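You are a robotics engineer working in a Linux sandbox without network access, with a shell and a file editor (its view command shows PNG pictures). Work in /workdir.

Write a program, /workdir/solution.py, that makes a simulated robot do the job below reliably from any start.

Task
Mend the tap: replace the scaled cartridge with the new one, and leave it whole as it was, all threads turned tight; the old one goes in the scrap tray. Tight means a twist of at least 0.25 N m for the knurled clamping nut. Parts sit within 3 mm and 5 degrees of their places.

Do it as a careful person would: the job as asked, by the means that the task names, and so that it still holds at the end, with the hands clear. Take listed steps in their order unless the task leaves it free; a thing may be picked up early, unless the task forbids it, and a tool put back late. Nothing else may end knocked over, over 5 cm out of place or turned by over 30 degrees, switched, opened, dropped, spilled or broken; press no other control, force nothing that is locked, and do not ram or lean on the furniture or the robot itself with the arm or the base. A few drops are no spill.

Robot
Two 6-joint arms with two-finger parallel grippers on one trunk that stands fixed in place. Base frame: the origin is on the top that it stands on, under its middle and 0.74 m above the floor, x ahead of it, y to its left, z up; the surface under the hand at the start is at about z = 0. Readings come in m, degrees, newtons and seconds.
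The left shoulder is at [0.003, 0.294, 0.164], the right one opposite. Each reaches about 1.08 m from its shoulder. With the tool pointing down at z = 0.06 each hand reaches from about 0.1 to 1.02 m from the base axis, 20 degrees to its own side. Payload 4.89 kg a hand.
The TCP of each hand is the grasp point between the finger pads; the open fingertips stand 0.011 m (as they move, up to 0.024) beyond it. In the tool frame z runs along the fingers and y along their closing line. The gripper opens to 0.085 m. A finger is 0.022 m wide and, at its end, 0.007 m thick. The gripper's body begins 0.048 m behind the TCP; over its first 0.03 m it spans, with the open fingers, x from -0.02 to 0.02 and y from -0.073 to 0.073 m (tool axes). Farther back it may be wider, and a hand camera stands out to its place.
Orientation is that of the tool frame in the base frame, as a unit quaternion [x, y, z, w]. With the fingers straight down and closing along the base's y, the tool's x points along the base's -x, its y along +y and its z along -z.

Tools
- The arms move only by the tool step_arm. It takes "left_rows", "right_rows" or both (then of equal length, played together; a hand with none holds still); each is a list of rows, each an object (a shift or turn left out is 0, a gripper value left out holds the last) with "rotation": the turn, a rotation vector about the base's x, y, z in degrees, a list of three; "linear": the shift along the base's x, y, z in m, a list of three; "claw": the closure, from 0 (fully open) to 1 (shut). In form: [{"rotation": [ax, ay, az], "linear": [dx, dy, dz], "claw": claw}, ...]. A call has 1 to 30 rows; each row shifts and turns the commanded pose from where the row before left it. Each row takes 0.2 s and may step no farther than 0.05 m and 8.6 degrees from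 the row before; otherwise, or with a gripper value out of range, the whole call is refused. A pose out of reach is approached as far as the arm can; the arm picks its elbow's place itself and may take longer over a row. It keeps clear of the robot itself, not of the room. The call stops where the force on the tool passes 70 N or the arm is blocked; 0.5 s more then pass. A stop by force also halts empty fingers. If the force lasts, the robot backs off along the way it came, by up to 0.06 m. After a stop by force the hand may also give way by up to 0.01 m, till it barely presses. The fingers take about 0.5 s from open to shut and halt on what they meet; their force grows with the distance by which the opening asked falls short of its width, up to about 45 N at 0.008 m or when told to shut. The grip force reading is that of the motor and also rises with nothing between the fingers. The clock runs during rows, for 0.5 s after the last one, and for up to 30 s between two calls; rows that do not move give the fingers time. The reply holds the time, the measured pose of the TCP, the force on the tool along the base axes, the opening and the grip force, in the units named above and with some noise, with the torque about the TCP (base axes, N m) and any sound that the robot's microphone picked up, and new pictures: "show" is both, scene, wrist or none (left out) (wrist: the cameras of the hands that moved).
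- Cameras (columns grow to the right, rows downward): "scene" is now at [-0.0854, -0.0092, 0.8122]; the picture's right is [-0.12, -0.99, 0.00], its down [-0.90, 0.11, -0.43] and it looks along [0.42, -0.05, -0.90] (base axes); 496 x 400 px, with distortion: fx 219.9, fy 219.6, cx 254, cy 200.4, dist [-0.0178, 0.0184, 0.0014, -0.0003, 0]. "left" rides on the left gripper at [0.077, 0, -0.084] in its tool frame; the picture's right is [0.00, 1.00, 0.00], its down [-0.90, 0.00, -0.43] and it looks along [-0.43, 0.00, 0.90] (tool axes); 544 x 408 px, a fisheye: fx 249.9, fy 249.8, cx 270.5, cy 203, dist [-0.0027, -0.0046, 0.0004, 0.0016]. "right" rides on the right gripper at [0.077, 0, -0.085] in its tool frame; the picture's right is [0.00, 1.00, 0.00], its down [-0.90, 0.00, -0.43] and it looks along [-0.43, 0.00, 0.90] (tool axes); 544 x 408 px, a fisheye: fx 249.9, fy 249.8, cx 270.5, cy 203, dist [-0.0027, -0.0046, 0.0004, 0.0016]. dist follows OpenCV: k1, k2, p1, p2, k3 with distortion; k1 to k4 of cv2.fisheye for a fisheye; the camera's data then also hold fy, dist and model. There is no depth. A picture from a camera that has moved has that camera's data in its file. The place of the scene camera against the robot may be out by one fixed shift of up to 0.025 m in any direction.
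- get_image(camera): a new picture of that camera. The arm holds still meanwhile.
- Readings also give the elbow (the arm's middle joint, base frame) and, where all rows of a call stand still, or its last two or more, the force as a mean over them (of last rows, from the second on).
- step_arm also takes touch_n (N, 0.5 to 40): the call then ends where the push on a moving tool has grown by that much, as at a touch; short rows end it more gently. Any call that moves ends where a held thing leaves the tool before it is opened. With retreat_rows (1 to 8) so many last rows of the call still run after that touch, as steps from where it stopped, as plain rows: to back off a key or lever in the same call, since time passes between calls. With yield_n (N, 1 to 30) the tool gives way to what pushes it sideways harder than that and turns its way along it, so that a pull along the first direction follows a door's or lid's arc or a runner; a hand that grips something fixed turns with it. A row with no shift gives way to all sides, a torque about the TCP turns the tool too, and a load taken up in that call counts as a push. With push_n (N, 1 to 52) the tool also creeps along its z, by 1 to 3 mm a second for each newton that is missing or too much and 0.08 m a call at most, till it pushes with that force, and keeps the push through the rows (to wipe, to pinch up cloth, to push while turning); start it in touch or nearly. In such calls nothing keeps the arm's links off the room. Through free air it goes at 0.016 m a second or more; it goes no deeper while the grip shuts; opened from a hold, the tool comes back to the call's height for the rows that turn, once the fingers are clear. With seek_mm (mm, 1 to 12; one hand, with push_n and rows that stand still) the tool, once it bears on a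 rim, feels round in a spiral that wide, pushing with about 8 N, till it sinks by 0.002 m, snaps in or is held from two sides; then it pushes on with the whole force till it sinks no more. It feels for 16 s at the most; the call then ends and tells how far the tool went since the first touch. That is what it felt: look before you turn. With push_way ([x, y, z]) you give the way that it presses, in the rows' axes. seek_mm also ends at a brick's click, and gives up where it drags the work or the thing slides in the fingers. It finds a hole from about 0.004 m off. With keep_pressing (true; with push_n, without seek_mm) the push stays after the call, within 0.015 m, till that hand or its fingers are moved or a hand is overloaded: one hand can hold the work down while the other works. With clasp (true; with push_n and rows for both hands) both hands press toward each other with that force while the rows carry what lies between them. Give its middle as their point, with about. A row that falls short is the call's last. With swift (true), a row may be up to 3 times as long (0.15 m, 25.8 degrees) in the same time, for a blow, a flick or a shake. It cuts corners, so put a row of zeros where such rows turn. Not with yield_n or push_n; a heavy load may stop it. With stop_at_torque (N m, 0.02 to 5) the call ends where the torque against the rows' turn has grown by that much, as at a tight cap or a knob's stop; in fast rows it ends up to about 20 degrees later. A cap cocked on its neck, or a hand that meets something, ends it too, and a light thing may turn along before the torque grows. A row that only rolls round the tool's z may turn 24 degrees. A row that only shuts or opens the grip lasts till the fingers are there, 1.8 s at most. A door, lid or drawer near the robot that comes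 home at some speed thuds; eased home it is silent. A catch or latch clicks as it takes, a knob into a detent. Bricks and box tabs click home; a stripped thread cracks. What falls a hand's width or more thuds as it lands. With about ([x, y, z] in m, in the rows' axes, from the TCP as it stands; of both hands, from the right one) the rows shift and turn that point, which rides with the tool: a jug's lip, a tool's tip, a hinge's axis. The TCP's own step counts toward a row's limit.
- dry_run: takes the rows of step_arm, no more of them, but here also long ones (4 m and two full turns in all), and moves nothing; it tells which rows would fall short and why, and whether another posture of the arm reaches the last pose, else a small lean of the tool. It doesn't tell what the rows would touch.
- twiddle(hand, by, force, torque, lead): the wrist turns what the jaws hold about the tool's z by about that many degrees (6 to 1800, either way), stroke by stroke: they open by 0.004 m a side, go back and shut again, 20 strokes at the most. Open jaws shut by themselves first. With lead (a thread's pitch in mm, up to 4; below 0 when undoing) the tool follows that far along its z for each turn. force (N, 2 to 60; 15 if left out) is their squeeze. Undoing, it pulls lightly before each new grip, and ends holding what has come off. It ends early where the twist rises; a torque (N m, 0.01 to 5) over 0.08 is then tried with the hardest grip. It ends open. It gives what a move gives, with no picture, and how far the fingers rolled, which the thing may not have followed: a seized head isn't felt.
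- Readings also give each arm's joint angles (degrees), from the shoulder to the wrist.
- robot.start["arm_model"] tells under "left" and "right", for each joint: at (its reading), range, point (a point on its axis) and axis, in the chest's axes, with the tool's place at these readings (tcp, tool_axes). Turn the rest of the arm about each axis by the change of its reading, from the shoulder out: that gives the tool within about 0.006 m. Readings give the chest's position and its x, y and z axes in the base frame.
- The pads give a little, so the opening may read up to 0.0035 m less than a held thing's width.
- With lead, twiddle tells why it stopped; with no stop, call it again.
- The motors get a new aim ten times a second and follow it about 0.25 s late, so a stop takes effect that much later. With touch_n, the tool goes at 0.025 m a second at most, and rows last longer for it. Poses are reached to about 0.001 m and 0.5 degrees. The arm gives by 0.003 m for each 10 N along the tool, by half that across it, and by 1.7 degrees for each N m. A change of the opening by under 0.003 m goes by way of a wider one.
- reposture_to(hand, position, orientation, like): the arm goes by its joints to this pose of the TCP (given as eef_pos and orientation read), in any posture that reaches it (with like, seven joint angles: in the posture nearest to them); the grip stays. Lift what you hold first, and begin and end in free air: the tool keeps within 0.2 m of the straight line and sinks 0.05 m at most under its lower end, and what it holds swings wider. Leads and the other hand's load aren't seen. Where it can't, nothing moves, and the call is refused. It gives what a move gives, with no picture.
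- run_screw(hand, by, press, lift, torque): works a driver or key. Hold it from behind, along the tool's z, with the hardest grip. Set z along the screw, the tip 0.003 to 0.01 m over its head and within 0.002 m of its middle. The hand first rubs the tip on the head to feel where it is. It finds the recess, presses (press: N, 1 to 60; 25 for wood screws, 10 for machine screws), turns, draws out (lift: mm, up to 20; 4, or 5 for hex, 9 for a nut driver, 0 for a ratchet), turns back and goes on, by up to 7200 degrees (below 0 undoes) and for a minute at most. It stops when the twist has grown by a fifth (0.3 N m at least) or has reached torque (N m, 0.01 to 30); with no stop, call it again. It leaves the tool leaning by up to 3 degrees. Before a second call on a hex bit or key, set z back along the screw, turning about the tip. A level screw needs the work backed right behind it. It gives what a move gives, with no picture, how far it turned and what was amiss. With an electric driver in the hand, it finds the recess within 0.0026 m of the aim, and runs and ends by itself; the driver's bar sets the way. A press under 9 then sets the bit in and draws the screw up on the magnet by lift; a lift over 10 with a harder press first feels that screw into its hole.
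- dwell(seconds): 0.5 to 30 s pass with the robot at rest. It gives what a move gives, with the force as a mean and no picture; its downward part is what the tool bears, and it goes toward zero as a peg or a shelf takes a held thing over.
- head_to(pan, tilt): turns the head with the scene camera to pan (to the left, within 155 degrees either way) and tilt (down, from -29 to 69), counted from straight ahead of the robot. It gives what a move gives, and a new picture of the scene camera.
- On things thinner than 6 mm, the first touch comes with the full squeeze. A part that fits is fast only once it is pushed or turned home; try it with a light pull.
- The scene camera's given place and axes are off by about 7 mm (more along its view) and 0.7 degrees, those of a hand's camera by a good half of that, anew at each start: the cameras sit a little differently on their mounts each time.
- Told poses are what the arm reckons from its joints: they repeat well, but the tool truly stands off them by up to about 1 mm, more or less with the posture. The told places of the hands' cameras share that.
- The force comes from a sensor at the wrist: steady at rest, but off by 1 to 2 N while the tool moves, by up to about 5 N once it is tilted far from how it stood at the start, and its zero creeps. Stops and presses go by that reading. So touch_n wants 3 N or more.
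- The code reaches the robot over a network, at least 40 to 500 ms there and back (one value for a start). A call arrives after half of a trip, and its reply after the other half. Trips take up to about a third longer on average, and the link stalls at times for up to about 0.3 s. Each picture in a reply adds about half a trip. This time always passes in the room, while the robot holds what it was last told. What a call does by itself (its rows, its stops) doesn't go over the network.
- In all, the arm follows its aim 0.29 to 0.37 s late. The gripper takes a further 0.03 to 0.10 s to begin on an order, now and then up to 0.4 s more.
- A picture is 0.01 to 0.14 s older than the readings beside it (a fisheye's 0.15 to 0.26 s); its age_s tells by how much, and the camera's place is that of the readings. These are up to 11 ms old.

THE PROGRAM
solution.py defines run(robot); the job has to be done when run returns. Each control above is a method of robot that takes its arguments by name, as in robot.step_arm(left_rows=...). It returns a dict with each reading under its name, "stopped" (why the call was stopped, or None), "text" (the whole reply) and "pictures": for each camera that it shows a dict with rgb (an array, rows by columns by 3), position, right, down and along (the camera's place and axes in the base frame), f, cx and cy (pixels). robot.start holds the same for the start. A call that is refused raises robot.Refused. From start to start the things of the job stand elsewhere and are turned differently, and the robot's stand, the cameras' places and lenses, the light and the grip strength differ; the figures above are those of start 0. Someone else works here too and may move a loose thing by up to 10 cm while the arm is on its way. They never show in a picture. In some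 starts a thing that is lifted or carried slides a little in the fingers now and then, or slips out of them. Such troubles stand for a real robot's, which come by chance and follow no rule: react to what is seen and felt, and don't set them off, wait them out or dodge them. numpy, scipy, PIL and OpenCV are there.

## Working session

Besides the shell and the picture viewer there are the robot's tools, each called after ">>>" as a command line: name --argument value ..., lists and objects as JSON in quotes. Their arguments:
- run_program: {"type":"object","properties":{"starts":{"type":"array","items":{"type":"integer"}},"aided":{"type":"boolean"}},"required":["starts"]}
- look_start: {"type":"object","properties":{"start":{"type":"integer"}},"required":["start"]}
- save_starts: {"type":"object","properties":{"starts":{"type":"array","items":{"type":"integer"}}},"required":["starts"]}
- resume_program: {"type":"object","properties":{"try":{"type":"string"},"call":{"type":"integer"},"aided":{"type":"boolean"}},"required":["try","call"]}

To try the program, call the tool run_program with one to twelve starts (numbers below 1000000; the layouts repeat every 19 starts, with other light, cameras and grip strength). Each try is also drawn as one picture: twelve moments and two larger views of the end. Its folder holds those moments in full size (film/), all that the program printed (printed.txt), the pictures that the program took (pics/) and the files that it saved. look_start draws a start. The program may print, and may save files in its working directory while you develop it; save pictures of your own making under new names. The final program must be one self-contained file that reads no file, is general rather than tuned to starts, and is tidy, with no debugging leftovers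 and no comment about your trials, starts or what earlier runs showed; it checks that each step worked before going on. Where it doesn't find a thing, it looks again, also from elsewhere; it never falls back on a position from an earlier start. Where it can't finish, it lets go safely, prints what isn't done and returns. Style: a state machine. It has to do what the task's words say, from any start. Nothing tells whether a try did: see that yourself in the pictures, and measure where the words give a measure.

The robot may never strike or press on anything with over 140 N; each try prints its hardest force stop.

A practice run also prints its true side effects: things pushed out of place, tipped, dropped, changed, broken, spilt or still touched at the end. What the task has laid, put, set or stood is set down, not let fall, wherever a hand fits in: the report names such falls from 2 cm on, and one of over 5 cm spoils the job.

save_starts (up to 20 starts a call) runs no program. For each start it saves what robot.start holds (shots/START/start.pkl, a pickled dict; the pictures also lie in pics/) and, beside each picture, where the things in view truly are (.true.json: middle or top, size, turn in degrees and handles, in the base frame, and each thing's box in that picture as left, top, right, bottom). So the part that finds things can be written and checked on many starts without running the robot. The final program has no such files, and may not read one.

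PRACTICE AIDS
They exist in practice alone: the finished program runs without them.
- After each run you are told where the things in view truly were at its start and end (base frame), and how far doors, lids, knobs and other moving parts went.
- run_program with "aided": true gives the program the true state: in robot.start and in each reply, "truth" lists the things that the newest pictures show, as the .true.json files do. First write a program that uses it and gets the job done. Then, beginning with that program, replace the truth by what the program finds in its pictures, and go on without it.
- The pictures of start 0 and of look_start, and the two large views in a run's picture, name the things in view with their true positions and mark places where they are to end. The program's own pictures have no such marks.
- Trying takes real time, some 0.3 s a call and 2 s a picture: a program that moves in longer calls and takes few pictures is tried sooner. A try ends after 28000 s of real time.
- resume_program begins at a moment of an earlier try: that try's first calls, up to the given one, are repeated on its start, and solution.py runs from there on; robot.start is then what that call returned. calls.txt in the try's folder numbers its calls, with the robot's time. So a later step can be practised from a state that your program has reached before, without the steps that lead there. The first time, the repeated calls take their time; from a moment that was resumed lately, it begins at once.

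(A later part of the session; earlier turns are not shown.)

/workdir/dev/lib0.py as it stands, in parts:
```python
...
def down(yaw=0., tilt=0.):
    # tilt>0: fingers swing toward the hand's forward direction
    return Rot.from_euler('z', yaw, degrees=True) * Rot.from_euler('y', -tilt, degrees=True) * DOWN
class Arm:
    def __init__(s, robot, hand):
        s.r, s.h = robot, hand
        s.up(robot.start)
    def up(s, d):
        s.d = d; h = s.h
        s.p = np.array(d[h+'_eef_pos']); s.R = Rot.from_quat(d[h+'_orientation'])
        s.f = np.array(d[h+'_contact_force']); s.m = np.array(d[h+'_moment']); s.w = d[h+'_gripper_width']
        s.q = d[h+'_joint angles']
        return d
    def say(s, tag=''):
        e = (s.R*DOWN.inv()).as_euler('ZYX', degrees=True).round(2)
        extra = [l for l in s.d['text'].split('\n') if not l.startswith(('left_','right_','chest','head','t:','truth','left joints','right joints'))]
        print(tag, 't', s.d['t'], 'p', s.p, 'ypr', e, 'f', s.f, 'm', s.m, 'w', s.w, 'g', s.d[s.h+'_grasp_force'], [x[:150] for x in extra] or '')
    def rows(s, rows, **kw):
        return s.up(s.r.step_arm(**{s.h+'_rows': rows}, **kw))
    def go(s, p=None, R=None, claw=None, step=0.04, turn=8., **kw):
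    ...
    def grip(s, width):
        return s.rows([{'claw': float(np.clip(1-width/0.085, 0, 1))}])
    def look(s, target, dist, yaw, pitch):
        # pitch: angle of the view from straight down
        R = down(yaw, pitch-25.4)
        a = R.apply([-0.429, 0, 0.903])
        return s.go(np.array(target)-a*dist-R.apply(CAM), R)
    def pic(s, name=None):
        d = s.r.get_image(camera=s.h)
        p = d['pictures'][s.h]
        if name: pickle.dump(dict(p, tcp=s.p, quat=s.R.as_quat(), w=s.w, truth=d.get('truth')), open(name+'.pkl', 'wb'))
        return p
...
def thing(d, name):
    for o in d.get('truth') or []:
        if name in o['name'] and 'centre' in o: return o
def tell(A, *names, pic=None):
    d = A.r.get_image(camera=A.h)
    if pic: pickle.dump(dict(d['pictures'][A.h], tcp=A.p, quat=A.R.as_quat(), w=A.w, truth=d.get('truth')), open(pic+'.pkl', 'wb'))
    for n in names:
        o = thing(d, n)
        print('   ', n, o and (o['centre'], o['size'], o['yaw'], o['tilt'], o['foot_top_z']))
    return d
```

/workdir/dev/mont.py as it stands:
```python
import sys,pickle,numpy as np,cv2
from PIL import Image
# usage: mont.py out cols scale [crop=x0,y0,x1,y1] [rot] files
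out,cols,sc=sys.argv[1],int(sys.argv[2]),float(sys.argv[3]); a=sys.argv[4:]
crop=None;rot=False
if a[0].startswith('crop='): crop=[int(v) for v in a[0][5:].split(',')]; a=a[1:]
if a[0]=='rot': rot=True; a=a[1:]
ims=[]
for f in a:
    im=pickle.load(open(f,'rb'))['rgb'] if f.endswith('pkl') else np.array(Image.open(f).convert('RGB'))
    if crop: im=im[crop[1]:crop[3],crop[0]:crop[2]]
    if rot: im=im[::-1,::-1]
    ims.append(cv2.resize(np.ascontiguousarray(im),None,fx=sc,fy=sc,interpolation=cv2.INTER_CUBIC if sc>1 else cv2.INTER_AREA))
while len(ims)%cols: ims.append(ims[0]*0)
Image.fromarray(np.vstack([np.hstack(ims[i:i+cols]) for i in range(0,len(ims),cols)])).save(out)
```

>>> run_program --starts '[0,1,2]' --aided true

```text
start 0: the program ran to its end; ended at 21 s after 12 calls; force stops 0; side effects: sr tap lever is still touched; picture: runs/004_start0/film.png
truly, at the start (base frame, m): new cartridge middle [0.151, -0.012, 0.035], turned -72.0 degrees; chrome tap cover middle [0.285, -0.1, 0.094], turned -90.0 degrees; spare tap lever middle [0.322, -0.1, 0.13], turned -90.0 degrees; scrap tray top [0.389, 0.093, 0.004], turned -80.0 degrees; tap leaflet middle [0.6, 0.203, 0.133], turned -88.0 degrees; scrap tray middle [0.389, 0.093, 0.014], turned -80.0 degrees
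truly, at the end (base frame, m): new cartridge middle [0.151, -0.012, 0.035], turned -72.0 degrees; chrome tap cover middle [0.285, -0.1, 0.094], turned -90.0 degrees; spare tap lever middle [0.371, -0.3, 0.192], turned -90.0 degrees; scaled cartridge middle [0.285, -0.1, 0.093], turned -90.0 degrees; scrap tray top [0.389, 0.093, 0.004], turned -80.0 degrees; scrap tray middle [0.389, 0.093, 0.014], turned -80.0 degrees; flapjack middle [0.36, 0.735, 0.022], turned -4.0 degrees
grip t 10.0 p [ 0.2857 -0.1003  0.1358] ypr [0.   0.11 0.23] f [-0.8 -1.2  3.7] m [0.02 0.02 0.01] w 0.0456 g 44.0 
pull t 11.4 p [ 0.2856 -0.1     0.1427] ypr [-0.11  0.11  0.23] f [-0.2 -0.3 -1. ] m [ 0.05 -0.01 -0.01] w 0.0456 g 44.0 ['heard: pop']
pull t 12.8 p [ 0.2853 -0.1001  0.1507] ypr [-0.11  0.23  0.23] f [ 0.1 -0.5 -1.2] m [ 0.07  0.03 -0.01] w 0.0456 g 43.6 
pull t 14.2 p [ 0.2853 -0.1003  0.1592] ypr [-0.11  0.11  0.23] f [-0.2  0.3 -1.4] m [-0.04  0.   -0.01] w 0.0456 g 44.0 
pull t 15.6 p [ 0.2854 -0.1001  0.1672] ypr [-0.11  0.11  0.23] f [-0.2 -0.5 -1.4] m [ 0.08 -0.01 -0.01] w 0.0456 g 43.8 
    lever ([0.321, -0.1, 0.162], [0.046, 0.12, 0.04], -90.0, 0, [0.142, 0.182])
 t 17.8 p [ 0.2852 -0.1     0.2196] ypr [ 0.    0.   -0.11] f [-0.5  0.2 -1.4] m [-0.02 -0.05 -0.01] w 0.0456 g 43.7 
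 t 20.0 p [ 0.3347 -0.2998  0.2004] ypr [-0.11  0.    0.  ] f [ 0.   0.  -1.4] m [-0.01  0.02  0.  ] w 0.0456 g 43.3 
    lever ([0.371, -0.3, 0.193], [0.046, 0.12, 0.04], -90.0, 4, [0.169, 0.216])

start 1: the program ran to its end; ended at 18 s after 12 calls; force stops 0; side effects: sr tap lever is still touched; picture: runs/004_start1/film.png
truly, at the start (base frame, m): new cartridge middle [0.38, -0.181, 0.035], turned -72.0 degrees; chrome tap cover middle [0.285, -0.1, 0.094], turned -90.0 degrees; spare tap lever middle [0.322, -0.1, 0.13], turned -90.0 degrees; scrap tray top [0.31, 0.197, 0.004], turned -97.0 degrees; tap leaflet middle [0.597, 0.043, 0.133], turned -106.0 degrees; scrap tray middle [0.31, 0.197, 0.014], turned -97.0 degrees
truly, at the end (base frame, m): new cartridge middle [0.38, -0.181, 0.035], turned -72.0 degrees; chrome tap cover middle [0.285, -0.1, 0.094], turned -90.0 degrees; spare tap lever middle [0.371, -0.3, 0.194], turned -90.0 degrees; scaled cartridge middle [0.285, -0.1, 0.093], turned -90.0 degrees; scrap tray top [0.31, 0.197, 0.004], turned -97.0 degrees; tap leaflet middle [0.597, 0.043, 0.133], turned -106.0 degrees; flapjack middle [0.36, 0.735, 0.022], turned -4.0 degrees
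grip t 9.6 p [ 0.2859 -0.1002  0.1355] ypr [0.   0.   0.11] f [0.  0.3 0.1] m [-0.05  0.   -0.01] w 0.0456 g 43.6 ['heard: pop']
pull t 10.8 p [ 0.2859 -0.1001  0.1426] ypr [0.   0.   0.11] f [-0.3  0.2 -1.7] m [-0.02 -0.03 -0.01] w 0.0456 g 43.2 
pull t 11.9 p [ 0.2857 -0.1003  0.1503] ypr [0.   0.   0.11] f [-0.5 -0.2 -1.9] m [ 0.01 -0.04  0.  ] w 0.0456 g 43.4 
pull t 13.1 p [ 0.2856 -0.1002  0.1588] ypr [0.   0.   0.11] f [ 0.1  0.  -1.7] m [0.   0.04 0.  ] w 0.0456 g 42.9 
pull t 14.3 p [ 0.2855 -0.1005  0.1667] ypr [0.   0.   0.11] f [-0.4  0.1 -2.1] m [-0.03 -0.03  0.  ] w 0.0456 g 43.7 
    lever ([0.322, -0.101, 0.16], [0.046, 0.12, 0.04], -90.0, 2, [0.139, 0.182])
 t 15.9 p [ 0.285  -0.0996  0.2201] ypr [0.   0.   0.11] f [ 0.2  0.1 -1.8] m [-0.02  0.05 -0.02] w 0.0456 g 43.4 
 t 17.9 p [ 0.335  -0.2997  0.2005] ypr [0.   0.   0.11] f [-0.5  0.7 -1.6] m [-0.11 -0.06  0.  ] w 0.0456 g 42.5 
    lever ([0.371, -0.3, 0.194], [0.046, 0.12, 0.04], -90.0, 2, [0.172, 0.216])

start 2: the program ran to its end; ended at 17 s after 12 calls; force stops 0; side effects: sr tap lever is still touched; picture: runs/004_start2/film.png
truly, at the start (base frame, m): new cartridge middle [0.228, 0.158, 0.035], turned 179.0 degrees; chrome tap cover middle [0.285, -0.05, 0.094], turned -90.0 degrees; spare tap lever middle [0.322, -0.05, 0.13], turned -90.0 degrees; scrap tray top [0.375, 0.155, 0.004], turned -111.0 degrees; tap leaflet middle [0.588, 0.197, 0.133], turned -87.0 degrees; scrap tray middle [0.375, 0.155, 0.014], turned -111.0 degrees
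truly, at the end (base frame, m): new cartridge middle [0.228, 0.158, 0.035], turned 179.0 degrees; chrome tap cover middle [0.285, -0.05, 0.094], turned -90.0 degrees; spare tap lever middle [0.371, -0.25, 0.195], turned -90.0 degrees; scaled cartridge middle [0.285, -0.05, 0.093], turned -90.0 degrees; scrap tray top [0.375, 0.155, 0.004], turned -111.0 degrees
grip t 8.0 p [ 0.2853 -0.0499  0.1359] ypr [0.   0.34 0.23] f [0.1 0.5 0.7] m [-0.03  0.   -0.02] w 0.0455 g 28.1 
pull t 9.2 p [ 0.2854 -0.0498  0.1424] ypr [0.   0.46 0.23] f [ 0.   0.7 -0.8] m [-0.11  0.    0.01] w 0.0455 g 28.2 ['heard: pop']
pull t 10.3 p [ 0.285  -0.0498  0.1514] ypr [0.   0.46 0.23] f [ 0.3  0.5 -0.8] m [-0.08  0.07 -0.02] w 0.0455 g 28.2 
pull t 11.5 p [ 0.285  -0.0499  0.16  ] ypr [0.   0.34 0.23] f [-0.2  0.4 -0.9] m [-0.05 -0.02  0.  ] w 0.0455 g 28.4 
pull t 12.7 p [ 0.2848 -0.0501  0.1668] ypr [0.   0.34 0.23] f [ 0.1  0.6 -0.7] m [-0.08  0.02  0.  ] w 0.0455 g 28.9 
    lever ([0.321, -0.05, 0.161], [0.046, 0.12, 0.04], -90.0, 0, [0.141, 0.182])
 t 14.4 p [ 0.2856 -0.0502  0.2207] ypr [ 0.   -0.11 -0.34] f [-0.3  0.4 -0.8] m [-0.04 -0.04 -0.03] w 0.0455 g 28.7 
 t 16.4 p [ 0.3344 -0.25    0.1995] ypr [ 0.   -0.23 -0.34] f [-0.3  0.9 -0.9] m [-0.12 -0.01 -0.01] w 0.0455 g 28.4 
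    lever ([0.371, -0.25, 0.195], [0.046, 0.12, 0.04], -90.0, 1, [0.174, 0.215])
```

```bash
cd /workdir; cat > dev/e3.py <<'EOF'
def run(robot):
    A = Arm(robot, 'right'); L = Arm(robot, 'left')
    X,Y,_=thing(robot.start,'cover')['centre']
    L.look([X,Y+0.05,0.25],0.14,-90,90); L.look([X,Y,0.13],0.13,-90,90); L.say('L'); L.pic('s0')
    L.look([X,Y,0.11],0.21,-90,90)
    A.go([X+0.038,Y,0.2],down(0),claw=0.5)
    A.go([X+0.038,Y,0.148],down(0),step=0.02)
    A.grip(0); A.say('grip'); L.pic('s1')
    d=A.go([X+0.038,Y,0.19],step=0.004); A.say('pull')
    tell(A,'lever',pic='a0')
    d=A.go([X+0.1,Y-0.25,0.19]); A.say()
    d=A.go([X+0.1,Y-0.25,0.048]); A.say()
    tell(A,'lever',pic='a1')
    A.go([X+0.1,Y-0.25,0.03],step=0.002,touch_n=4); A.say('set')
    A.grip(0.04); tell(A,'lever')
    A.go(A.p+[0,0,0.15],claw=0); 
    A.go([X,Y,0.17],down(0)); L.pic('s2')
    A.go([X,Y,0.103],down(0),step=0.02); A.grip(0); A.say('cover'); L.pic('s3'); tell(A,'cover',pic='a2')
    for i in range(6):
        A.rows([{'linear':[0,0,0.001]},{},{}]); A.say('pull')
        if abs(A.f[2])>25: return
    A.go([X,Y,0.17],down(0),step=0.01); A.say(); tell(A,'cover','nut',pic='a3'); L.pic('s4')
    A.go([X+0.08,Y-0.14,0.17]); A.go([X+0.08,Y-0.14,0.033]);  A.go([X+0.08,Y-0.14,0.015],step=0.002,touch_n=4); A.say('set')
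    A.grip(0.085); tell(A,'cover',pic='a4'); A.go(A.p+[0,0,0.15]); A.go([X,Y,0.15],down(0)); tell(A,'nut','scaled',pic='a5')
EOF
cat dev/lib0.py dev/e3.py > solution.py
```

```text
(no output)
```

>>> run_program --starts '[0]' --aided true

```text
start 0: the program ran to its end; ended at 63 s after 40 calls; force stops 0; side effects: none; picture: runs/005_start0/film.png
truly, at the start (base frame, m): new cartridge middle [0.151, -0.012, 0.035], turned -72.0 degrees; chrome tap cover middle [0.285, -0.1, 0.094], turned -90.0 degrees; spare tap lever middle [0.322, -0.1, 0.13], turned -90.0 degrees; scrap tray top [0.389, 0.093, 0.004], turned -80.0 degrees; tap leaflet middle [0.6, 0.203, 0.133], turned -88.0 degrees; scrap tray middle [0.389, 0.093, 0.014], turned -80.0 degrees
truly, at the end (base frame, m): new cartridge middle [0.151, -0.012, 0.035], turned -72.0 degrees; knurled clamping nut middle [0.285, -0.1, 0.09], turned -90.0 degrees; chrome tap cover middle [0.365, -0.24, 0.014], turned -90.0 degrees; spare tap lever middle [0.384, -0.35, 0.02], turned -90.0 degrees; scaled cartridge middle [0.285, -0.1, 0.093], turned -90.0 degrees; scrap tray top [0.389, 0.093, 0.004], turned -80.0 degrees; scrap tray middle [0.389, 0.093, 0.014], turned -80.0 degrees; tap leaflet middle [0.6, 0.203, 0.133], turned -88.0 degrees
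eard: pop']
    lever ([0.321, -0.1, 0.172], [0.046, 0.12, 0.04], -90.0, 0, [0.152, 0.192])
 t 20.4 p [ 0.3842 -0.3501  0.189 ] ypr [-0.11  0.11  0.11] f [-0.5 -0.5 -1.3] m [ 0.06 -0.09  0.  ] w 0.0195 g 44.8 
 t 22.2 p [ 0.385  -0.35    0.0487] ypr [-0.11  0.11 -0.  ] f [-0.4 -0.1 -1.2] m [ 0.02 -0.09  0.01] w 0.0195 g 44.4 
    lever ([0.383, -0.35, 0.031], [0.046, 0.12, 0.04], -90.0, 0, [0.011, 0.051])
set t 25.4 p [ 0.3852 -0.3498  0.0376] ypr [-0.11  0.11 -0.  ] f [-0.1 -0.3  0.7] m [ 0.05 -0.08  0.03] w 0.0195 g 45.0 ["stopped in row 8 (right hand): the force on the tool changed by as much as was asked; the commanded pose now lies on the row's line, as far along as t"]
    lever ([0.384, -0.35, 0.02], [0.046, 0.12, 0.04], -90.0, 0, [0.0, 0.04])
cover t 36.2 p [ 0.2855 -0.1001  0.104 ] ypr [ 0.46 -0.    0.34] f [-1.  -1.9  3.8] m [ 0.02 -0.04  0.  ] w 0.0566 g 44.9 
    cover ([0.285, -0.1, 0.094], [0.056, 0.056, 0.028], -90.0, 0, [0.08, 0.109])
pull t 39.0 p [ 0.2855 -0.1001  0.104 ] ypr [ 0.46 -0.    0.34] f [-0.1 -0.4  0.3] m [ 0.04 -0.03 -0.01] w 0.0566 g 44.7 
pull t 40.5 p [ 0.2855 -0.1001  0.104 ] ypr [ 0.46 -0.    0.34] f [ 0.  -0.4 -2.7] m [ 0.06 -0.05 -0.01] w 0.0566 g 44.8 
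pull t 42.1 p [ 0.2854 -0.1     0.1064] ypr [ 0.46 -0.    0.34] f [-0.3  0.   0.3] m [ 0.01 -0.04  0.  ] w 0.0566 g 44.4 ['heard: pop']
pull t 43.6 p [ 0.2854 -0.1     0.1073] ypr [ 0.46 -0.    0.34] f [-0.5 -0.2  0.3] m [ 0.03 -0.06 -0.01] w 0.0566 g 44.4 
pull t 45.2 p [ 0.2855 -0.1001  0.1081] ypr [ 0.46 -0.    0.34] f [-0.5  0.   0.1] m [ 0.01 -0.07 -0.01] w 0.0566 g 44.1 
pull t 46.8 p [ 0.2855 -0.1001  0.1091] ypr [ 0.46 -0.    0.34] f [-0.5 -0.3  0. ] m [ 0.05 -0.06  0.  ] w 0.0566 g 43.8 
 t 49.2 p [ 0.2849 -0.1003  0.1701] ypr [-0.11  0.46 -0.  ] f [ 0.2  0.1 -0.4] m [ 0.    0.03 -0.01] w 0.0566 g 44.4 
    cover ([0.284, -0.1, 0.16], [0.056, 0.056, 0.028], -90.0, 1, [0.146, 0.175])
    nut ([0.285, -0.1, 0.09], [0.049, 0.049, 0.017], -90.0, 0, [0.082, 0.099])
set t 56.6 p [ 0.3652 -0.2405  0.0239] ypr [-0.11  0.11  0.34] f [0.7 0.  1.4] m [0.01 0.08 0.02] w 0.0566 g 44.3 ["stopped in row 7 (right hand): the force on the tool changed by as much as was asked; the commanded pose now lies on the row's line, as far along as t"]
    cover ([0.365, -0.24, 0.014], [0.056, 0.056, 0.028], -90.0, 0, [0.0, 0.029])
    nut ([0.285, -0.1, 0.09], [0.049, 0.049, 0.017], -90.0, 0, [0.082, 0.099])
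    scaled ([0.285, -0.1, 0.093], [0.041, 0.035, 0.07], -90.0, 0, [0.058, 0.128])
```

```bash
cd /workdir; R=runs/005_start0; head -3 $R/printed.txt; python3 dev/mont.py v1.png 4 2.2 crop=180,110,360,290 rot $R/s0.pkl $R/s1.pkl $R/s3.pkl $R/s4.pkl;  python3 dev/mont.py v2.png 4 1.4 crop=130,80,410,400 $R/a1.pkl $R/a2.pkl $R/a4.pkl $R/a5.pkl
```

```text
L t 5.4 p [ 0.2847 -0.08    0.1628] ypr [-90.44 -64.46   0.08] f [0.  1.2 1. ] m [ 0.02 -0.18 -0.06] w 0.085 g 0.1 
grip t 13.6 p [ 0.3235 -0.1     0.148 ] ypr [-0.11  0.11 -0.  ] f [-0.3 -2.4  1.8] m [ 0.08 -0.03  0.02] w 0.0195 g 44.2 
pull t 17.4 p [ 0.3232 -0.1     0.1897] ypr [-0.11  0.    0.  ] f [-0.4  0.3 -0.6] m [-0.04 -0.09 -0.01] w 0.0195 g 45.0 ['heard: pop']
```

View /workdir/v1.png

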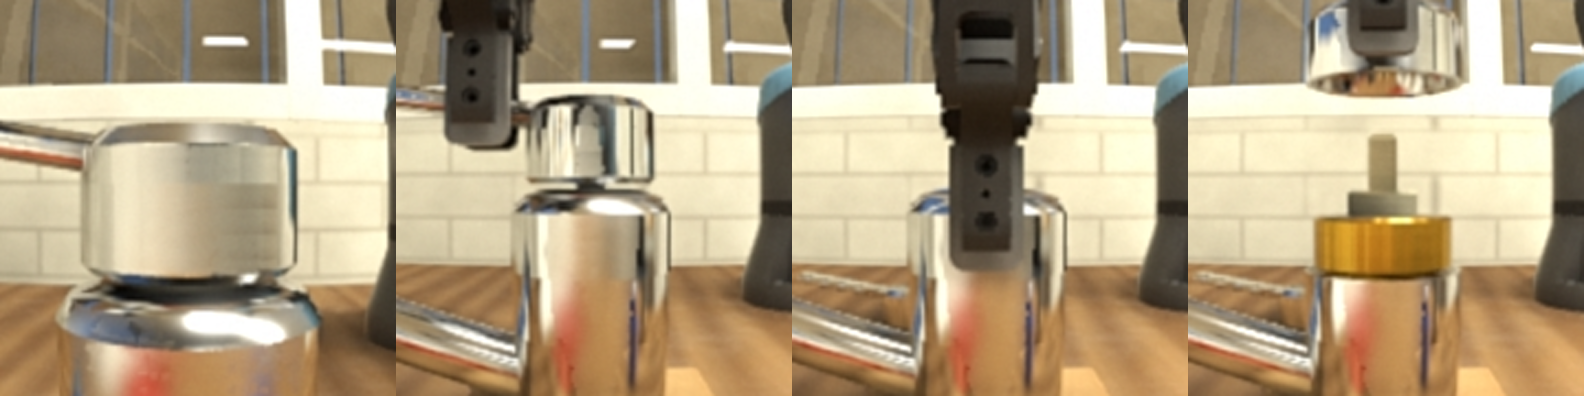

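View /workdir/v2.png

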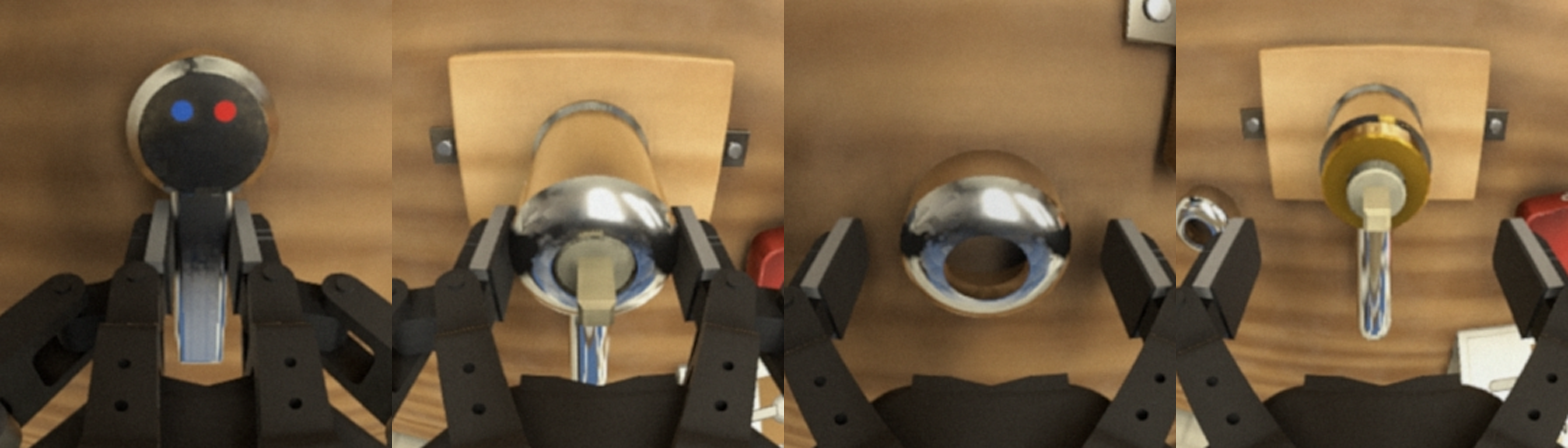

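```bash
cd /workdir; sed -i 's/x\[:150\]/x[:s.n]/; s/^class Arm:/class Arm:\n    n=90/' dev/lib0.py; cat > dev/e4.py <<'EOF'
def run(robot):
    A = Arm(robot, 'right'); L = Arm(robot, 'left'); A.n=400
    X,Y=0.285,-0.1
    A.go([X,Y,0.106],down(0),step=0.02,claw=0.25); A.say()
    for i in range(8):
        d=A.up(robot.twiddle(hand='right',by=-180,force=40,lead=-1.5,**({'torque':1.0} if i==0 else {}))); A.say('tw')
        if i==0: print([k for k in d if not k.startswith(('left','right'))])
        tell(A,'nut',pic=f'n{i}')
        if A.d['right_grasp_force']>5: break
    L.pic('s0')
EOF
cat dev/lib0.py dev/e4.py > solution.py
```

```text
(no output)
```

>>> resume_program --try "runs/005_start0" --call 40 --aided true

```text
start 0: the program ran to its end; ended at 284 s after 18 calls; force stops 0; side effects: none; picture: runs/006_start0/film.png
truly, at the start (base frame, m): new cartridge middle [0.151, -0.012, 0.035], turned -72.0 degrees; chrome tap cover middle [0.285, -0.1, 0.094], turned -90.0 degrees; spare tap lever middle [0.322, -0.1, 0.13], turned -90.0 degrees; scrap tray top [0.389, 0.093, 0.004], turned -80.0 degrees; tap leaflet middle [0.6, 0.203, 0.133], turned -88.0 degrees; scrap tray middle [0.389, 0.093, 0.014], turned -80.0 degrees
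truly, at the end (base frame, m): new cartridge middle [0.151, -0.012, 0.035], turned -72.0 degrees; knurled clamping nut middle [0.285, -0.1, 0.095], turned 91.0 degrees; chrome tap cover middle [0.365, -0.24, 0.014], turned -90.0 degrees; spare tap lever middle [0.384, -0.35, 0.02], turned -90.0 degrees; scaled cartridge middle [0.285, -0.1, 0.093], turned -90.0 degrees; scrap tray top [0.389, 0.093, 0.004], turned -80.0 degrees; scrap tray middle [0.389, 0.093, 0.014], turned -80.0 degrees; tap leaflet middle [0.6, 0.203, 0.133], turned -88.0 degrees
 t 64.7 p [ 0.2859 -0.0997  0.1054] ypr [-0.12  0.23 -0.46] f [-0.2  0.   0.1] m [ 0.01 -0.02  0.01] w 0.0644 g 0.2 
tw t 75.8 p [ 0.2838 -0.1     0.1066] ypr [-179.89   -0.      0.23] f [-0.1 -0.3  0.6] m [ 0.05 -0.01  0.  ] w 0.0733 g 0.1 ['fingers rolled: -180.0', 'strokes: 2']
['stopped', 'text', 't', 'chest position', 'chest axes', 'head pan, tilt', 'fingers rolled', 'strokes', 'truth', 'pictures']
    nut ([0.285, -0.1, 0.091], [0.049, 0.049, 0.017], 90.0, 0, [0.083, 0.1])
tw t 105.6 p [ 0.2841 -0.0998  0.1081] ypr [-179.54    0.34    1.38] f [-0.3 -0.4 -0.4] m [ 0.06 -0.05  0.  ] w 0.0733 g 0.0 ['fingers rolled: -180.0', 'strokes: 3']
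    nut ([0.285, -0.1, 0.092], [0.049, 0.049, 0.017], -91.0, 0, [0.083, 0.101])
tw t 136.8 p [ 0.2847 -0.0998  0.1088] ypr [-179.08    0.45    0.69] f [-0.5  0.4  0.4] m [-0.06 -0.07 -0.01] w 0.0733 g 0.1 ['fingers rolled: -180.0', 'strokes: 3']
    nut ([0.285, -0.1, 0.093], [0.049, 0.049, 0.017], 90.0, 0, [0.084, 0.101])
tw t 167.5 p [ 0.2852 -0.1002  0.1098] ypr [-179.09    0.69   -0.45] f [ 0.3 -0.9  0.8] m [0.14 0.05 0.  ] w 0.0733 g 0.1 ['fingers rolled: -180.0', 'strokes: 3']
    nut ([0.285, -0.1, 0.093], [0.049, 0.049, 0.017], -90.0, 0, [0.085, 0.102])
tw t 198.1 p [ 0.2853 -0.1002  0.1109] ypr [-178.74    0.47   -0.91] f [-0.3  0.2  0.1] m [-0.03 -0.04  0.  ] w 0.0733 g 0.1 ['fingers rolled: -180.0', 'strokes: 3']
    nut ([0.285, -0.1, 0.094], [0.049, 0.049, 0.017], 91.0, 0, [0.086, 0.103])
tw t 219.4 p [ 0.2832 -0.1001  0.1117] ypr [-178.74    0.69   -0.45] f [ 0.5 -0.1  0.8] m [0.03 0.07 0.  ] w 0.0733 g 0.0 ['fingers rolled: -180.0', 'strokes: 2']
    nut ([0.285, -0.1, 0.095], [0.049, 0.049, 0.017], -89.0, 0, [0.086, 0.104])
tw t 241.3 p [ 0.2859 -0.1001  0.112 ] ypr [-178.86    0.58   -0.34] f [ 0.1 -0.9  0.9] m [0.13 0.01 0.01] w 0.0733 g 0.1 ['fingers rolled: -180.0', 'strokes: 2']
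    nut ([0.285, -0.1, 0.095], [0.049, 0.049, 0.017], 91.0, 0, [0.086, 0.104])
tw t 282.8 p [ 0.2855 -0.0998  0.1127] ypr [31.57 -0.85  0.47] f [ 0.2 -0.2  0.7] m [0.03 0.03 0.  ] w 0.0729 g 0.0 ['fingers rolled: -79.0', 'strokes: 4', 'stopped: it turns too hard, or the strokes slip, at about 1.08 N m']
    nut ([0.285, -0.1, 0.095], [0.049, 0.049, 0.017], 91.0, 0, [0.086, 0.104])
```

```bash
cd /workdir; cat > dev/e4.py <<'EOF'
def run(robot):
    A = Arm(robot, 'right'); L = Arm(robot, 'left'); A.n=200
    X,Y=0.285,-0.1
    A.go([X,Y,0.106],down(-90),step=0.02,claw=0.25); A.say()
    z=0.106
    for i in range(6):
        A.grip(0); A.say('grip')
        for k in range(3):
            A.rows([{'rotation':[0,0,22.5],'linear':[0,0,0.0015/16+(0.0003 if k==0 else 0)]}]*4); A.say(f' turn {i*270+k*90+90}')
        A.rows([{'linear':[0,0,0.001]}]*2+[{},{}]); A.say(' pull')
        tell(A,'nut',pic=f'n{i}')
        if A.f[2]>-3: break
        A.rows([{'linear':[0,0,-0.0016]}]*2)
        A.grip(0.064)
        A.rows([{'rotation':[0,0,-22.5]}]*12)
    L.pic('s0')
EOF
cat dev/lib0.py dev/e4.py > solution.py
```

```text
(no output)
```

>>> resume_program --try "runs/005_start0" --call 40 --aided true

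```text
start 0: the program ran to its end; ended at 144 s after 44 calls; force stops 0; side effects: sr tap nut is still touched; picture: runs/007_start0/film.png
truly, at the start (base frame, m): new cartridge middle [0.151, -0.012, 0.035], turned -72.0 degrees; chrome tap cover middle [0.285, -0.1, 0.094], turned -90.0 degrees; spare tap lever middle [0.322, -0.1, 0.13], turned -90.0 degrees; scrap tray top [0.389, 0.093, 0.004], turned -80.0 degrees; tap leaflet middle [0.6, 0.203, 0.133], turned -88.0 degrees; scrap tray middle [0.389, 0.093, 0.014], turned -80.0 degrees
truly, at the end (base frame, m): new cartridge middle [0.151, -0.012, 0.035], turned -72.0 degrees; knurled clamping nut middle [0.285, -0.1, 0.097], turned 180.0 degrees; chrome tap cover middle [0.365, -0.24, 0.014], turned -90.0 degrees; spare tap lever middle [0.384, -0.35, 0.02], turned -90.0 degrees; scaled cartridge middle [0.285, -0.1, 0.093], turned -90.0 degrees; scrap tray top [0.389, 0.093, 0.004], turned -80.0 degrees; scrap tray middle [0.389, 0.093, 0.014], turned -80.0 degrees; tap leaflet middle [0.6, 0.203, 0.133], turned -88.0 degrees
rn 540 t 90.6 p [ 0.2854 -0.1001  0.1082] ypr [-179.66   -0.11   -0.  ] f [-0.7  1.2 -5.8] m [-0.05 -0.16  0.03] w 0.0484 g 44.9 
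 pull t 92.3 p [ 0.2856 -0.1002  0.1085] ypr [-179.77   -0.11   -0.34] f [  1.5   1.3 -10.9] m [0.16 0.08 0.03] w 0.0484 g 44.7 
    nut ([0.285, -0.1, 0.093], [0.049, 0.049, 0.017], 90.0, 0, [0.084, 0.101])
grip t 101.6 p [ 0.285  -0.0994  0.1078] ypr [-89.84   0.08  -0.41] f [-6.2 -0.2  0.8] m [ 0.05 -0.72 -0.02] w 0.0484 g 44.6 
 turn 630 t 103.4 p [ 0.2842 -0.1     0.1085] ypr [-0.    0.23 -0.34] f [-6.5  2.6 -0.7] m [ 0.05 -0.06 -0.03] w 0.0484 g 44.3 
 turn 720 t 105.2 p [ 0.2847 -0.1006  0.1087] ypr [90.08  0.41 -0.24] f [-4.1 -0.8 -1. ] m [-0.19 -0.08 -0.05] w 0.0484 g 44.9 
 turn 810 t 107.0 p [ 0.2856 -0.1003  0.1092] ypr [180.     0.34  -0.34] f [-0.2  0.1 -2.3] m [ 0.06 -0.07 -0.03] w 0.0484 g 44.5 
 pull t 108.8 p [ 0.2856 -0.1002  0.1092] ypr [180.     0.34  -0.23] f [ 1.1  0.8 -9.4] m [0.01 0.   0.02] w 0.0484 g 44.7 
    nut ([0.285, -0.1, 0.094], [0.049, 0.049, 0.017], 0.0, 0, [0.085, 0.102])
grip t 119.3 p [ 0.2849 -0.1     0.1096] ypr [-89.84  -0.08  -0.24] f [-3.8  0.1  0.7] m [ 0.08 -0.06 -0.01] w 0.0488 g 44.7 
 turn 900 t 121.1 p [ 0.2849 -0.0999  0.11  ] ypr [ 0.23  0.   -0.23] f [-3.5  2.   0.2] m [-0.05 -0.05 -0.05] w 0.0488 g 44.1 
 turn 990 t 122.9 p [ 0.2847 -0.0998  0.1106] ypr [90.    0.   -0.16] f [-4.2  0.6 -0.1] m [ 0.07 -0.13 -0.05] w 0.0488 g 44.5 
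 turn 1080 t 124.8 p [ 0.2848 -0.0999  0.1109] ypr [179.89  -0.11  -0.23] f [-2.9  0.6 -0.3] m [ 0.06 -0.06 -0.04] w 0.0488 g 44.5 
 pull t 126.5 p [ 0.2848 -0.0999  0.1109] ypr [-180.     -0.11   -0.23] f [-2.2  1.8 -6.3] m [ 0.04 -0.09 -0.01] w 0.0488 g 44.8 
    nut ([0.285, -0.1, 0.095], [0.049, 0.049, 0.017], -90.0, 0, [0.086, 0.104])
grip t 135.6 p [ 0.2849 -0.0997  0.1107] ypr [-90.     0.08  -0.41] f [-3.6  0.3  1.1] m [ 0.06  0.17 -0.01] w 0.0488 g 44.4 
 turn 1170 t 137.4 p [ 0.285  -0.1002  0.1114] ypr [ 0.11  0.46 -0.46] f [-4.1  1.2  0.6] m [ 0.01  0.03 -0.01] w 0.0488 g 44.9 
 turn 1260 t 139.2 p [ 0.2852 -0.1004  0.1122] ypr [90.    0.41  0.08] f [-3.8 -1.9  0.4] m [ 0.01  0.11 -0.02] w 0.0488 g 44.8 
 turn 1350 t 141.0 p [ 0.2858 -0.0999  0.1127] ypr [180.     0.34  -0.11] f [-0.3  0.  -0.1] m [-0.02 -0.04 -0.01] w 0.0484 g 45.0 
 pull t 142.8 p [ 0.2858 -0.1001  0.1145] ypr [179.88   0.23  -0.23] f [-0.1  0.4 -0.9] m [-0.06  0.   -0.01] w 0.0484 g 44.2 
    nut ([0.285, -0.1, 0.097], [0.049, 0.049, 0.017], 180.0, 0, [0.088, 0.105])
```

```bash
cd /workdir; cut -c1-200 runs/007_start0/printed.txt | head -32
```

```text
 t 66.5 p [ 0.286  -0.0998  0.1057] ypr [-90.16  -0.16  -0.32] f [-0.4  0.2  0.9] m [-0.03 -0.04  0.02] w 0.0644 g 0.2 
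grip t 68.4 p [ 0.2849 -0.0998  0.1061] ypr [-90.    -0.08  -0.57] f [-5.4 -1.4  4.3] m [0.08 0.51 0.08] w 0.0484 g 44.9 
 turn 90 t 70.2 p [ 0.2846 -0.1     0.1064] ypr [ 0.23  0.46 -0.34] f [-4.9  0.3  1. ] m [-0.27  0.   -0.03] w 0.0484 g 44.2 
 turn 180 t 72.0 p [ 0.2849 -0.1002  0.1066] ypr [89.84  0.24 -0.08] f [-5.4 -1.6 -0.3] m [-0.05 -0.53 -0.01] w 0.0484 g 44.8 
 turn 270 t 73.8 p [ 0.2852 -0.1001  0.107 ] ypr [-179.89   -0.11   -0.  ] f [-5.3 -0.7  0. ] m [ 0.28 -0.1  -0.02] w 0.0484 g 45.3 
 pull t 75.6 p [ 0.2853 -0.0999  0.1073] ypr [-179.77   -0.34   -0.34] f [-3.4 -1.4 -3.1] m [ 0.36  0.19 -0.05] w 0.0484 g 44.3 
    nut ([0.285, -0.1, 0.092], [0.049, 0.049, 0.017], -180.0, 0, [0.083, 0.1])
grip t 85.2 p [ 0.285  -0.0996  0.1071] ypr [-89.84   0.    -0.65] f [-5.5 -0.8  4.1] m [-0.08  0.39  0.04] w 0.0484 g 44.9 
 turn 360 t 87.0 p [ 0.2845 -0.1     0.1075] ypr [ 0.11  0.34 -0.34] f [-4.2  0.8 -2.5] m [ 0.24 -0.08  0.01] w 0.0484 g 44.5 
 turn 450 t 88.8 p [ 0.2849 -0.1005  0.1077] ypr [90.08  0.32 -0.16] f [-7.2 -3.7  2.6] m [-0.24  0.4   0.04] w 0.0484 g 44.3 
 turn 540 t 90.6 p [ 0.2854 -0.1001  0.1082] ypr [-179.66   -0.11   -0.  ] f [-0.7  1.2 -5.8] m [-0.05 -0.16  0.03] w 0.0484 g 44.9 
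 pull t 92.3 p [ 0.2856 -0.1002  0.1085] ypr [-179.77   -0.11   -0.34] f [  1.5   1.3 -10.9] m [0.16 0.08 0.03] w 0.0484 g 44.7 
    nut ([0.285, -0.1, 0.093], [0.049, 0.049, 0.017], 90.0, 0, [0.084, 0.101])
grip t 101.6 p [ 0.285  -0.0994  0.1078] ypr [-89.84   0.08  -0.41] f [-6.2 -0.2  0.8] m [ 0.05 -0.72 -0.02] w 0.0484 g 44.6 
 turn 630 t 103.4 p [ 0.2842 -0.1     0.1085] ypr [-0.    0.23 -0.34] f [-6.5  2.6 -0.7] m [ 0.05 -0.06 -0.03] w 0.0484 g 44.3 
 turn 720 t 105.2 p [ 0.2847 -0.1006  0.1087] ypr [90.08  0.41 -0.24] f [-4.1 -0.8 -1. ] m [-0.19 -0.08 -0.05] w 0.0484 g 44.9 
 turn 810 t 107.0 p [ 0.2856 -0.1003  0.1092] ypr [180.     0.34  -0.34] f [-0.2  0.1 -2.3] m [ 0.06 -0.07 -0.03] w 0.0484 g 44.5 
 pull t 108.8 p [ 0.2856 -0.1002  0.1092] ypr [180.     0.34  -0.23] f [ 1.1  0.8 -9.4] m [0.01 0.   0.02] w 0.0484 g 44.7 
    nut ([0.285, -0.1, 0.094], [0.049, 0.049, 0.017], 0.0, 0, [0.085, 0.102])
grip t 119.3 p [ 0.2849 -0.1     0.1096] ypr [-89.84  -0.08  -0.24] f [-3.8  0.1  0.7] m [ 0.08 -0.06 -0.01] w 0.0488 g 44.7 
 turn 900 t 121.1 p [ 0.2849 -0.0999  0.11  ] ypr [ 0.23  0.   -0.23] f [-3.5  2.   0.2] m [-0.05 -0.05 -0.05] w 0.0488 g 44.1 
 turn 990 t 122.9 p [ 0.2847 -0.0998  0.1106] ypr [90.    0.   -0.16] f [-4.2  0.6 -0.1] m [ 0.07 -0.13 -0.05] w 0.0488 g 44.5 
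 turn 1080 t 124.8 p [ 0.2848 -0.0999  0.1109] ypr [179.89  -0.11  -0.23] f [-2.9  0.6 -0.3] m [ 0.06 -0.06 -0.04] w 0.0488 g 44.5 
 pull t 126.5 p [ 0.2848 -0.0999  0.1109] ypr [-180.     -0.11   -0.23] f [-2.2  1.8 -6.3] m [ 0.04 -0.09 -0.01] w 0.0488 g 44.8 
    nut ([0.285, -0.1, 0.095], [0.049, 0.049, 0.017], -90.0, 0, [0.086, 0.104])
grip t 135.6 p [ 0.2849 -0.0997  0.1107] ypr [-90.     0.08  -0.41] f [-3.6  0.3  1.1] m [ 0.06  0.17 -0.01] w 0.0488 g 44.4 
 turn 1170 t 137.4 p [ 0.285  -0.1002  0.1114] ypr [ 0.11  0.46 -0.46] f [-4.1  1.2  0.6] m [ 0.01  0.03 -0.01] w 0.0488 g 44.9 
 turn 1260 t 139.2 p [ 0.2852 -0.1004  0.1122] ypr [90.    0.41  0.08] f [-3.8 -1.9  0.4] m [ 0.01  0.11 -0.02] w 0.0488 g 44.8 
 turn 1350 t 141.0 p [ 0.2858 -0.0999  0.1127] ypr [180.     0.34  -0.11] f [-0.3  0.  -0.1] m [-0.02 -0.04 -0.01] w 0.0484 g 45.0 
 pull t 142.8 p [ 0.2858 -0.1001  0.1145] ypr [179.88   0.23  -0.23] f [-0.1  0.4 -0.9] m [-0.06  0.   -0.01] w 0.0484 g 44.2 
    nut ([0.285, -0.1, 0.097], [0.049, 0.049, 0.017], 180.0, 0, [0.088, 0.105])
```

```bash
cd /workdir; cat > dev/e5.py <<'EOF'
def run(robot):
    A = Arm(robot, 'right'); L = Arm(robot, 'left'); A.n=60
    X,Y=0.285,-0.1
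    A.go([X,Y,0.17],step=0.01); A.rows([{'rotation':[0,0,-22.5]}]*8); tell(A,'nut',pic='a0'); L.pic('s0')
    A.go([X,Y-0.17,0.17]); A.go([X,Y-0.17,0.033]);  A.go([X,Y-0.17,0.015],step=0.002,touch_n=4); A.say('set')
    A.grip(0.085); tell(A,'nut',pic='a1'); A.go(A.p+[0,0,0.15]); A.go([X,Y,0.17],down(0)); 
    A.look([X,Y,0.1],0.135,0,0); A.pic('a2')
    A.go([X,Y,0.17],down(0),claw=0.6); A.go([X,Y,0.135],down(0),step=0.01); A.grip(0); A.say('stem'); A.pic('a3')
    for i in range(4):
        A.rows([{'linear':[0,0,0.0012]},{},{}]); A.say('pull')
    A.go([X,Y,0.19],step=0.005); A.say('out'); tell(A,'scaled',pic='a4');
    L.look([X,Y,0.13],0.14,-90,95); L.pic('s1')
    A.go(R=down(90),turn=22); L.pic('s2'); A.go(R=down(180),turn=22); L.pic('s3'); A.go(R=down(90),turn=22); A.go(R=down(0),turn=22)
    L.go(L.p+[0,0.1,0.1]); L.go([0.35,0.5,0.4],down())
    A.go([0.389,0.093,0.19]); A.go([0.389,0.093,0.09]); A.go([0.389,0.093,0.07],step=0.002,touch_n=4); A.say('set'); A.grip(0.04)
    A.go(A.p+[0,0,0.1],claw=0); tell(A,'scaled',pic='a5')
    A.look([X,Y,0.09],0.12,0,0); A.pic('a6')
    A.go([X,Y,0.2],down(0)); 
    A.look([0.151,-0.012,0.17],0.135,90,0);A.look([0.151,-0.012,0.04],0.135,90,0); A.pic('a7')
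    A.go([0.151,-0.012,0.13],down(90))
EOF
sed -i 's/,turn=22//g' dev/e5.py
cat dev/lib0.py dev/e5.py > solution.py
```

```text
(no output)
```

>>> resume_program --try "runs/007_start0" --call 84 --aided true

```text
start 0: the program ran to its end; ended at 225 s after 46 calls; force stops 0; side effects: none; picture: runs/008_start0/film.png
truly, at the start (base frame, m): new cartridge middle [0.151, -0.012, 0.035], turned -72.0 degrees; chrome tap cover middle [0.285, -0.1, 0.094], turned -90.0 degrees; spare tap lever middle [0.322, -0.1, 0.13], turned -90.0 degrees; scrap tray top [0.389, 0.093, 0.004], turned -80.0 degrees; tap leaflet middle [0.6, 0.203, 0.133], turned -88.0 degrees; scrap tray middle [0.389, 0.093, 0.014], turned -80.0 degrees
truly, at the end (base frame, m): new cartridge middle [0.151, -0.012, 0.035], turned -72.0 degrees; knurled clamping nut middle [0.284, -0.187, 0.021], turned 3.0 degrees; chrome tap cover middle [0.365, -0.24, 0.014], turned -90.0 degrees; spare tap lever middle [0.384, -0.35, 0.02], turned -90.0 degrees; scaled cartridge middle [0.389, 0.093, 0.039], turned -90.0 degrees; scrap tray top [0.389, 0.093, 0.004], turned -80.0 degrees; scrap tray middle [0.389, 0.093, 0.014], turned -80.0 degrees; flapjack middle [0.36, 0.735, 0.022], turned -4.0 degrees
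    nut ([0.286, -0.1, 0.154], [0.049, 0.049, 0.017], 0.0, 0, [0.146, 0.163])
set t 156.8 p [ 0.2852 -0.2696  0.0237] ypr [0.34 0.   0.  ] f [ 0.3 -0.1  0.9] m [0.02 0.03 0.02] w 0.0 g 36.5 ['stopped in row 7 (right hand): the force on the tool changed']
    nut ([0.284, -0.187, 0.021], [0.049, 0.049, 0.017], 3.0, 33, [-0.001, 0.042])
stem t 170.6 p [ 0.2855 -0.0999  0.1353] ypr [-0.12  0.57 -0.23] f [-0.4 -0.2  1.6] m [0.06 0.01 0.01] w 0.0101 g 44.7 
pull t 172.8 p [ 0.2856 -0.0998  0.1361] ypr [-0.12  0.57 -0.23] f [-0.3 -0.2 -0.5] m [ 0.03 -0.05  0.  ] w 0.0101 g 44.9 
pull t 174.4 p [ 0.2856 -0.1     0.1369] ypr [-0.12  0.57 -0.23] f [-0.2  0.2 -0.9] m [-0.03 -0.03 -0.01] w 0.0101 g 44.5 
pull t 175.9 p [ 0.2856 -0.0999  0.1391] ypr [-0.12  0.57 -0.23] f [-0.1  0.  -0.3] m [ 0.01 -0.02  0.  ] w 0.0101 g 45.5 
pull t 177.5 p [ 0.2856 -0.0999  0.1398] ypr [-0.12  0.57 -0.23] f [ 0.1 -0.5 -0.4] m [ 0.07  0.01 -0.01] w 0.0101 g 45.0 
out t 180.7 p [ 0.2843 -0.1     0.1907] ypr [-0.12  0.57 -0.23] f [ 0.2 -0.4 -0.8] m [ 0.07  0.02 -0.02] w 0.0101 g 44.7 
    scaled ([0.284, -0.1, 0.148], [0.041, 0.035, 0.07], -90.0, 0, [0.113, 0.183])
set t 209.3 p [0.3897 0.0933 0.0853] ypr [ 0.11  0.   -0.11] f [-0.3  0.5  0.8] m [-0.07 -0.06  0.01] w 0.0101 g 44.6 ['stopped in row 5 (right hand): the force on the tool changed']
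    scaled ([0.389, 0.093, 0.039], [0.041, 0.035, 0.07], -90.0, 0, [0.004, 0.074])
```

```bash
cd /workdir; R=runs/008_start0; sed -n 84,92p $R/calls.txt; python3 dev/mont.py v1.png 4 2.0 crop=170,90,370,330 rot $R/s0.pkl $R/s1.pkl $R/s2.pkl $R/s3.pkl;  python3 dev/mont.py v2.png 4 1.7 crop=160,110,380,350 $R/a0.pkl $R/a2.pkl $R/a3.pkl $R/a4.pkl $R/a5.pkl $R/a6.pkl $R/a7.pkl
```

```text
84 143.8 s get_image
85 146.2 s step_arm
86 148.8 s step_arm
87 149.3 s get_image
88 149.9 s get_image
89 152.7 s step_arm
90 154.5 s step_arm
91 156.8 s step_arm
92 158.6 s step_arm
```

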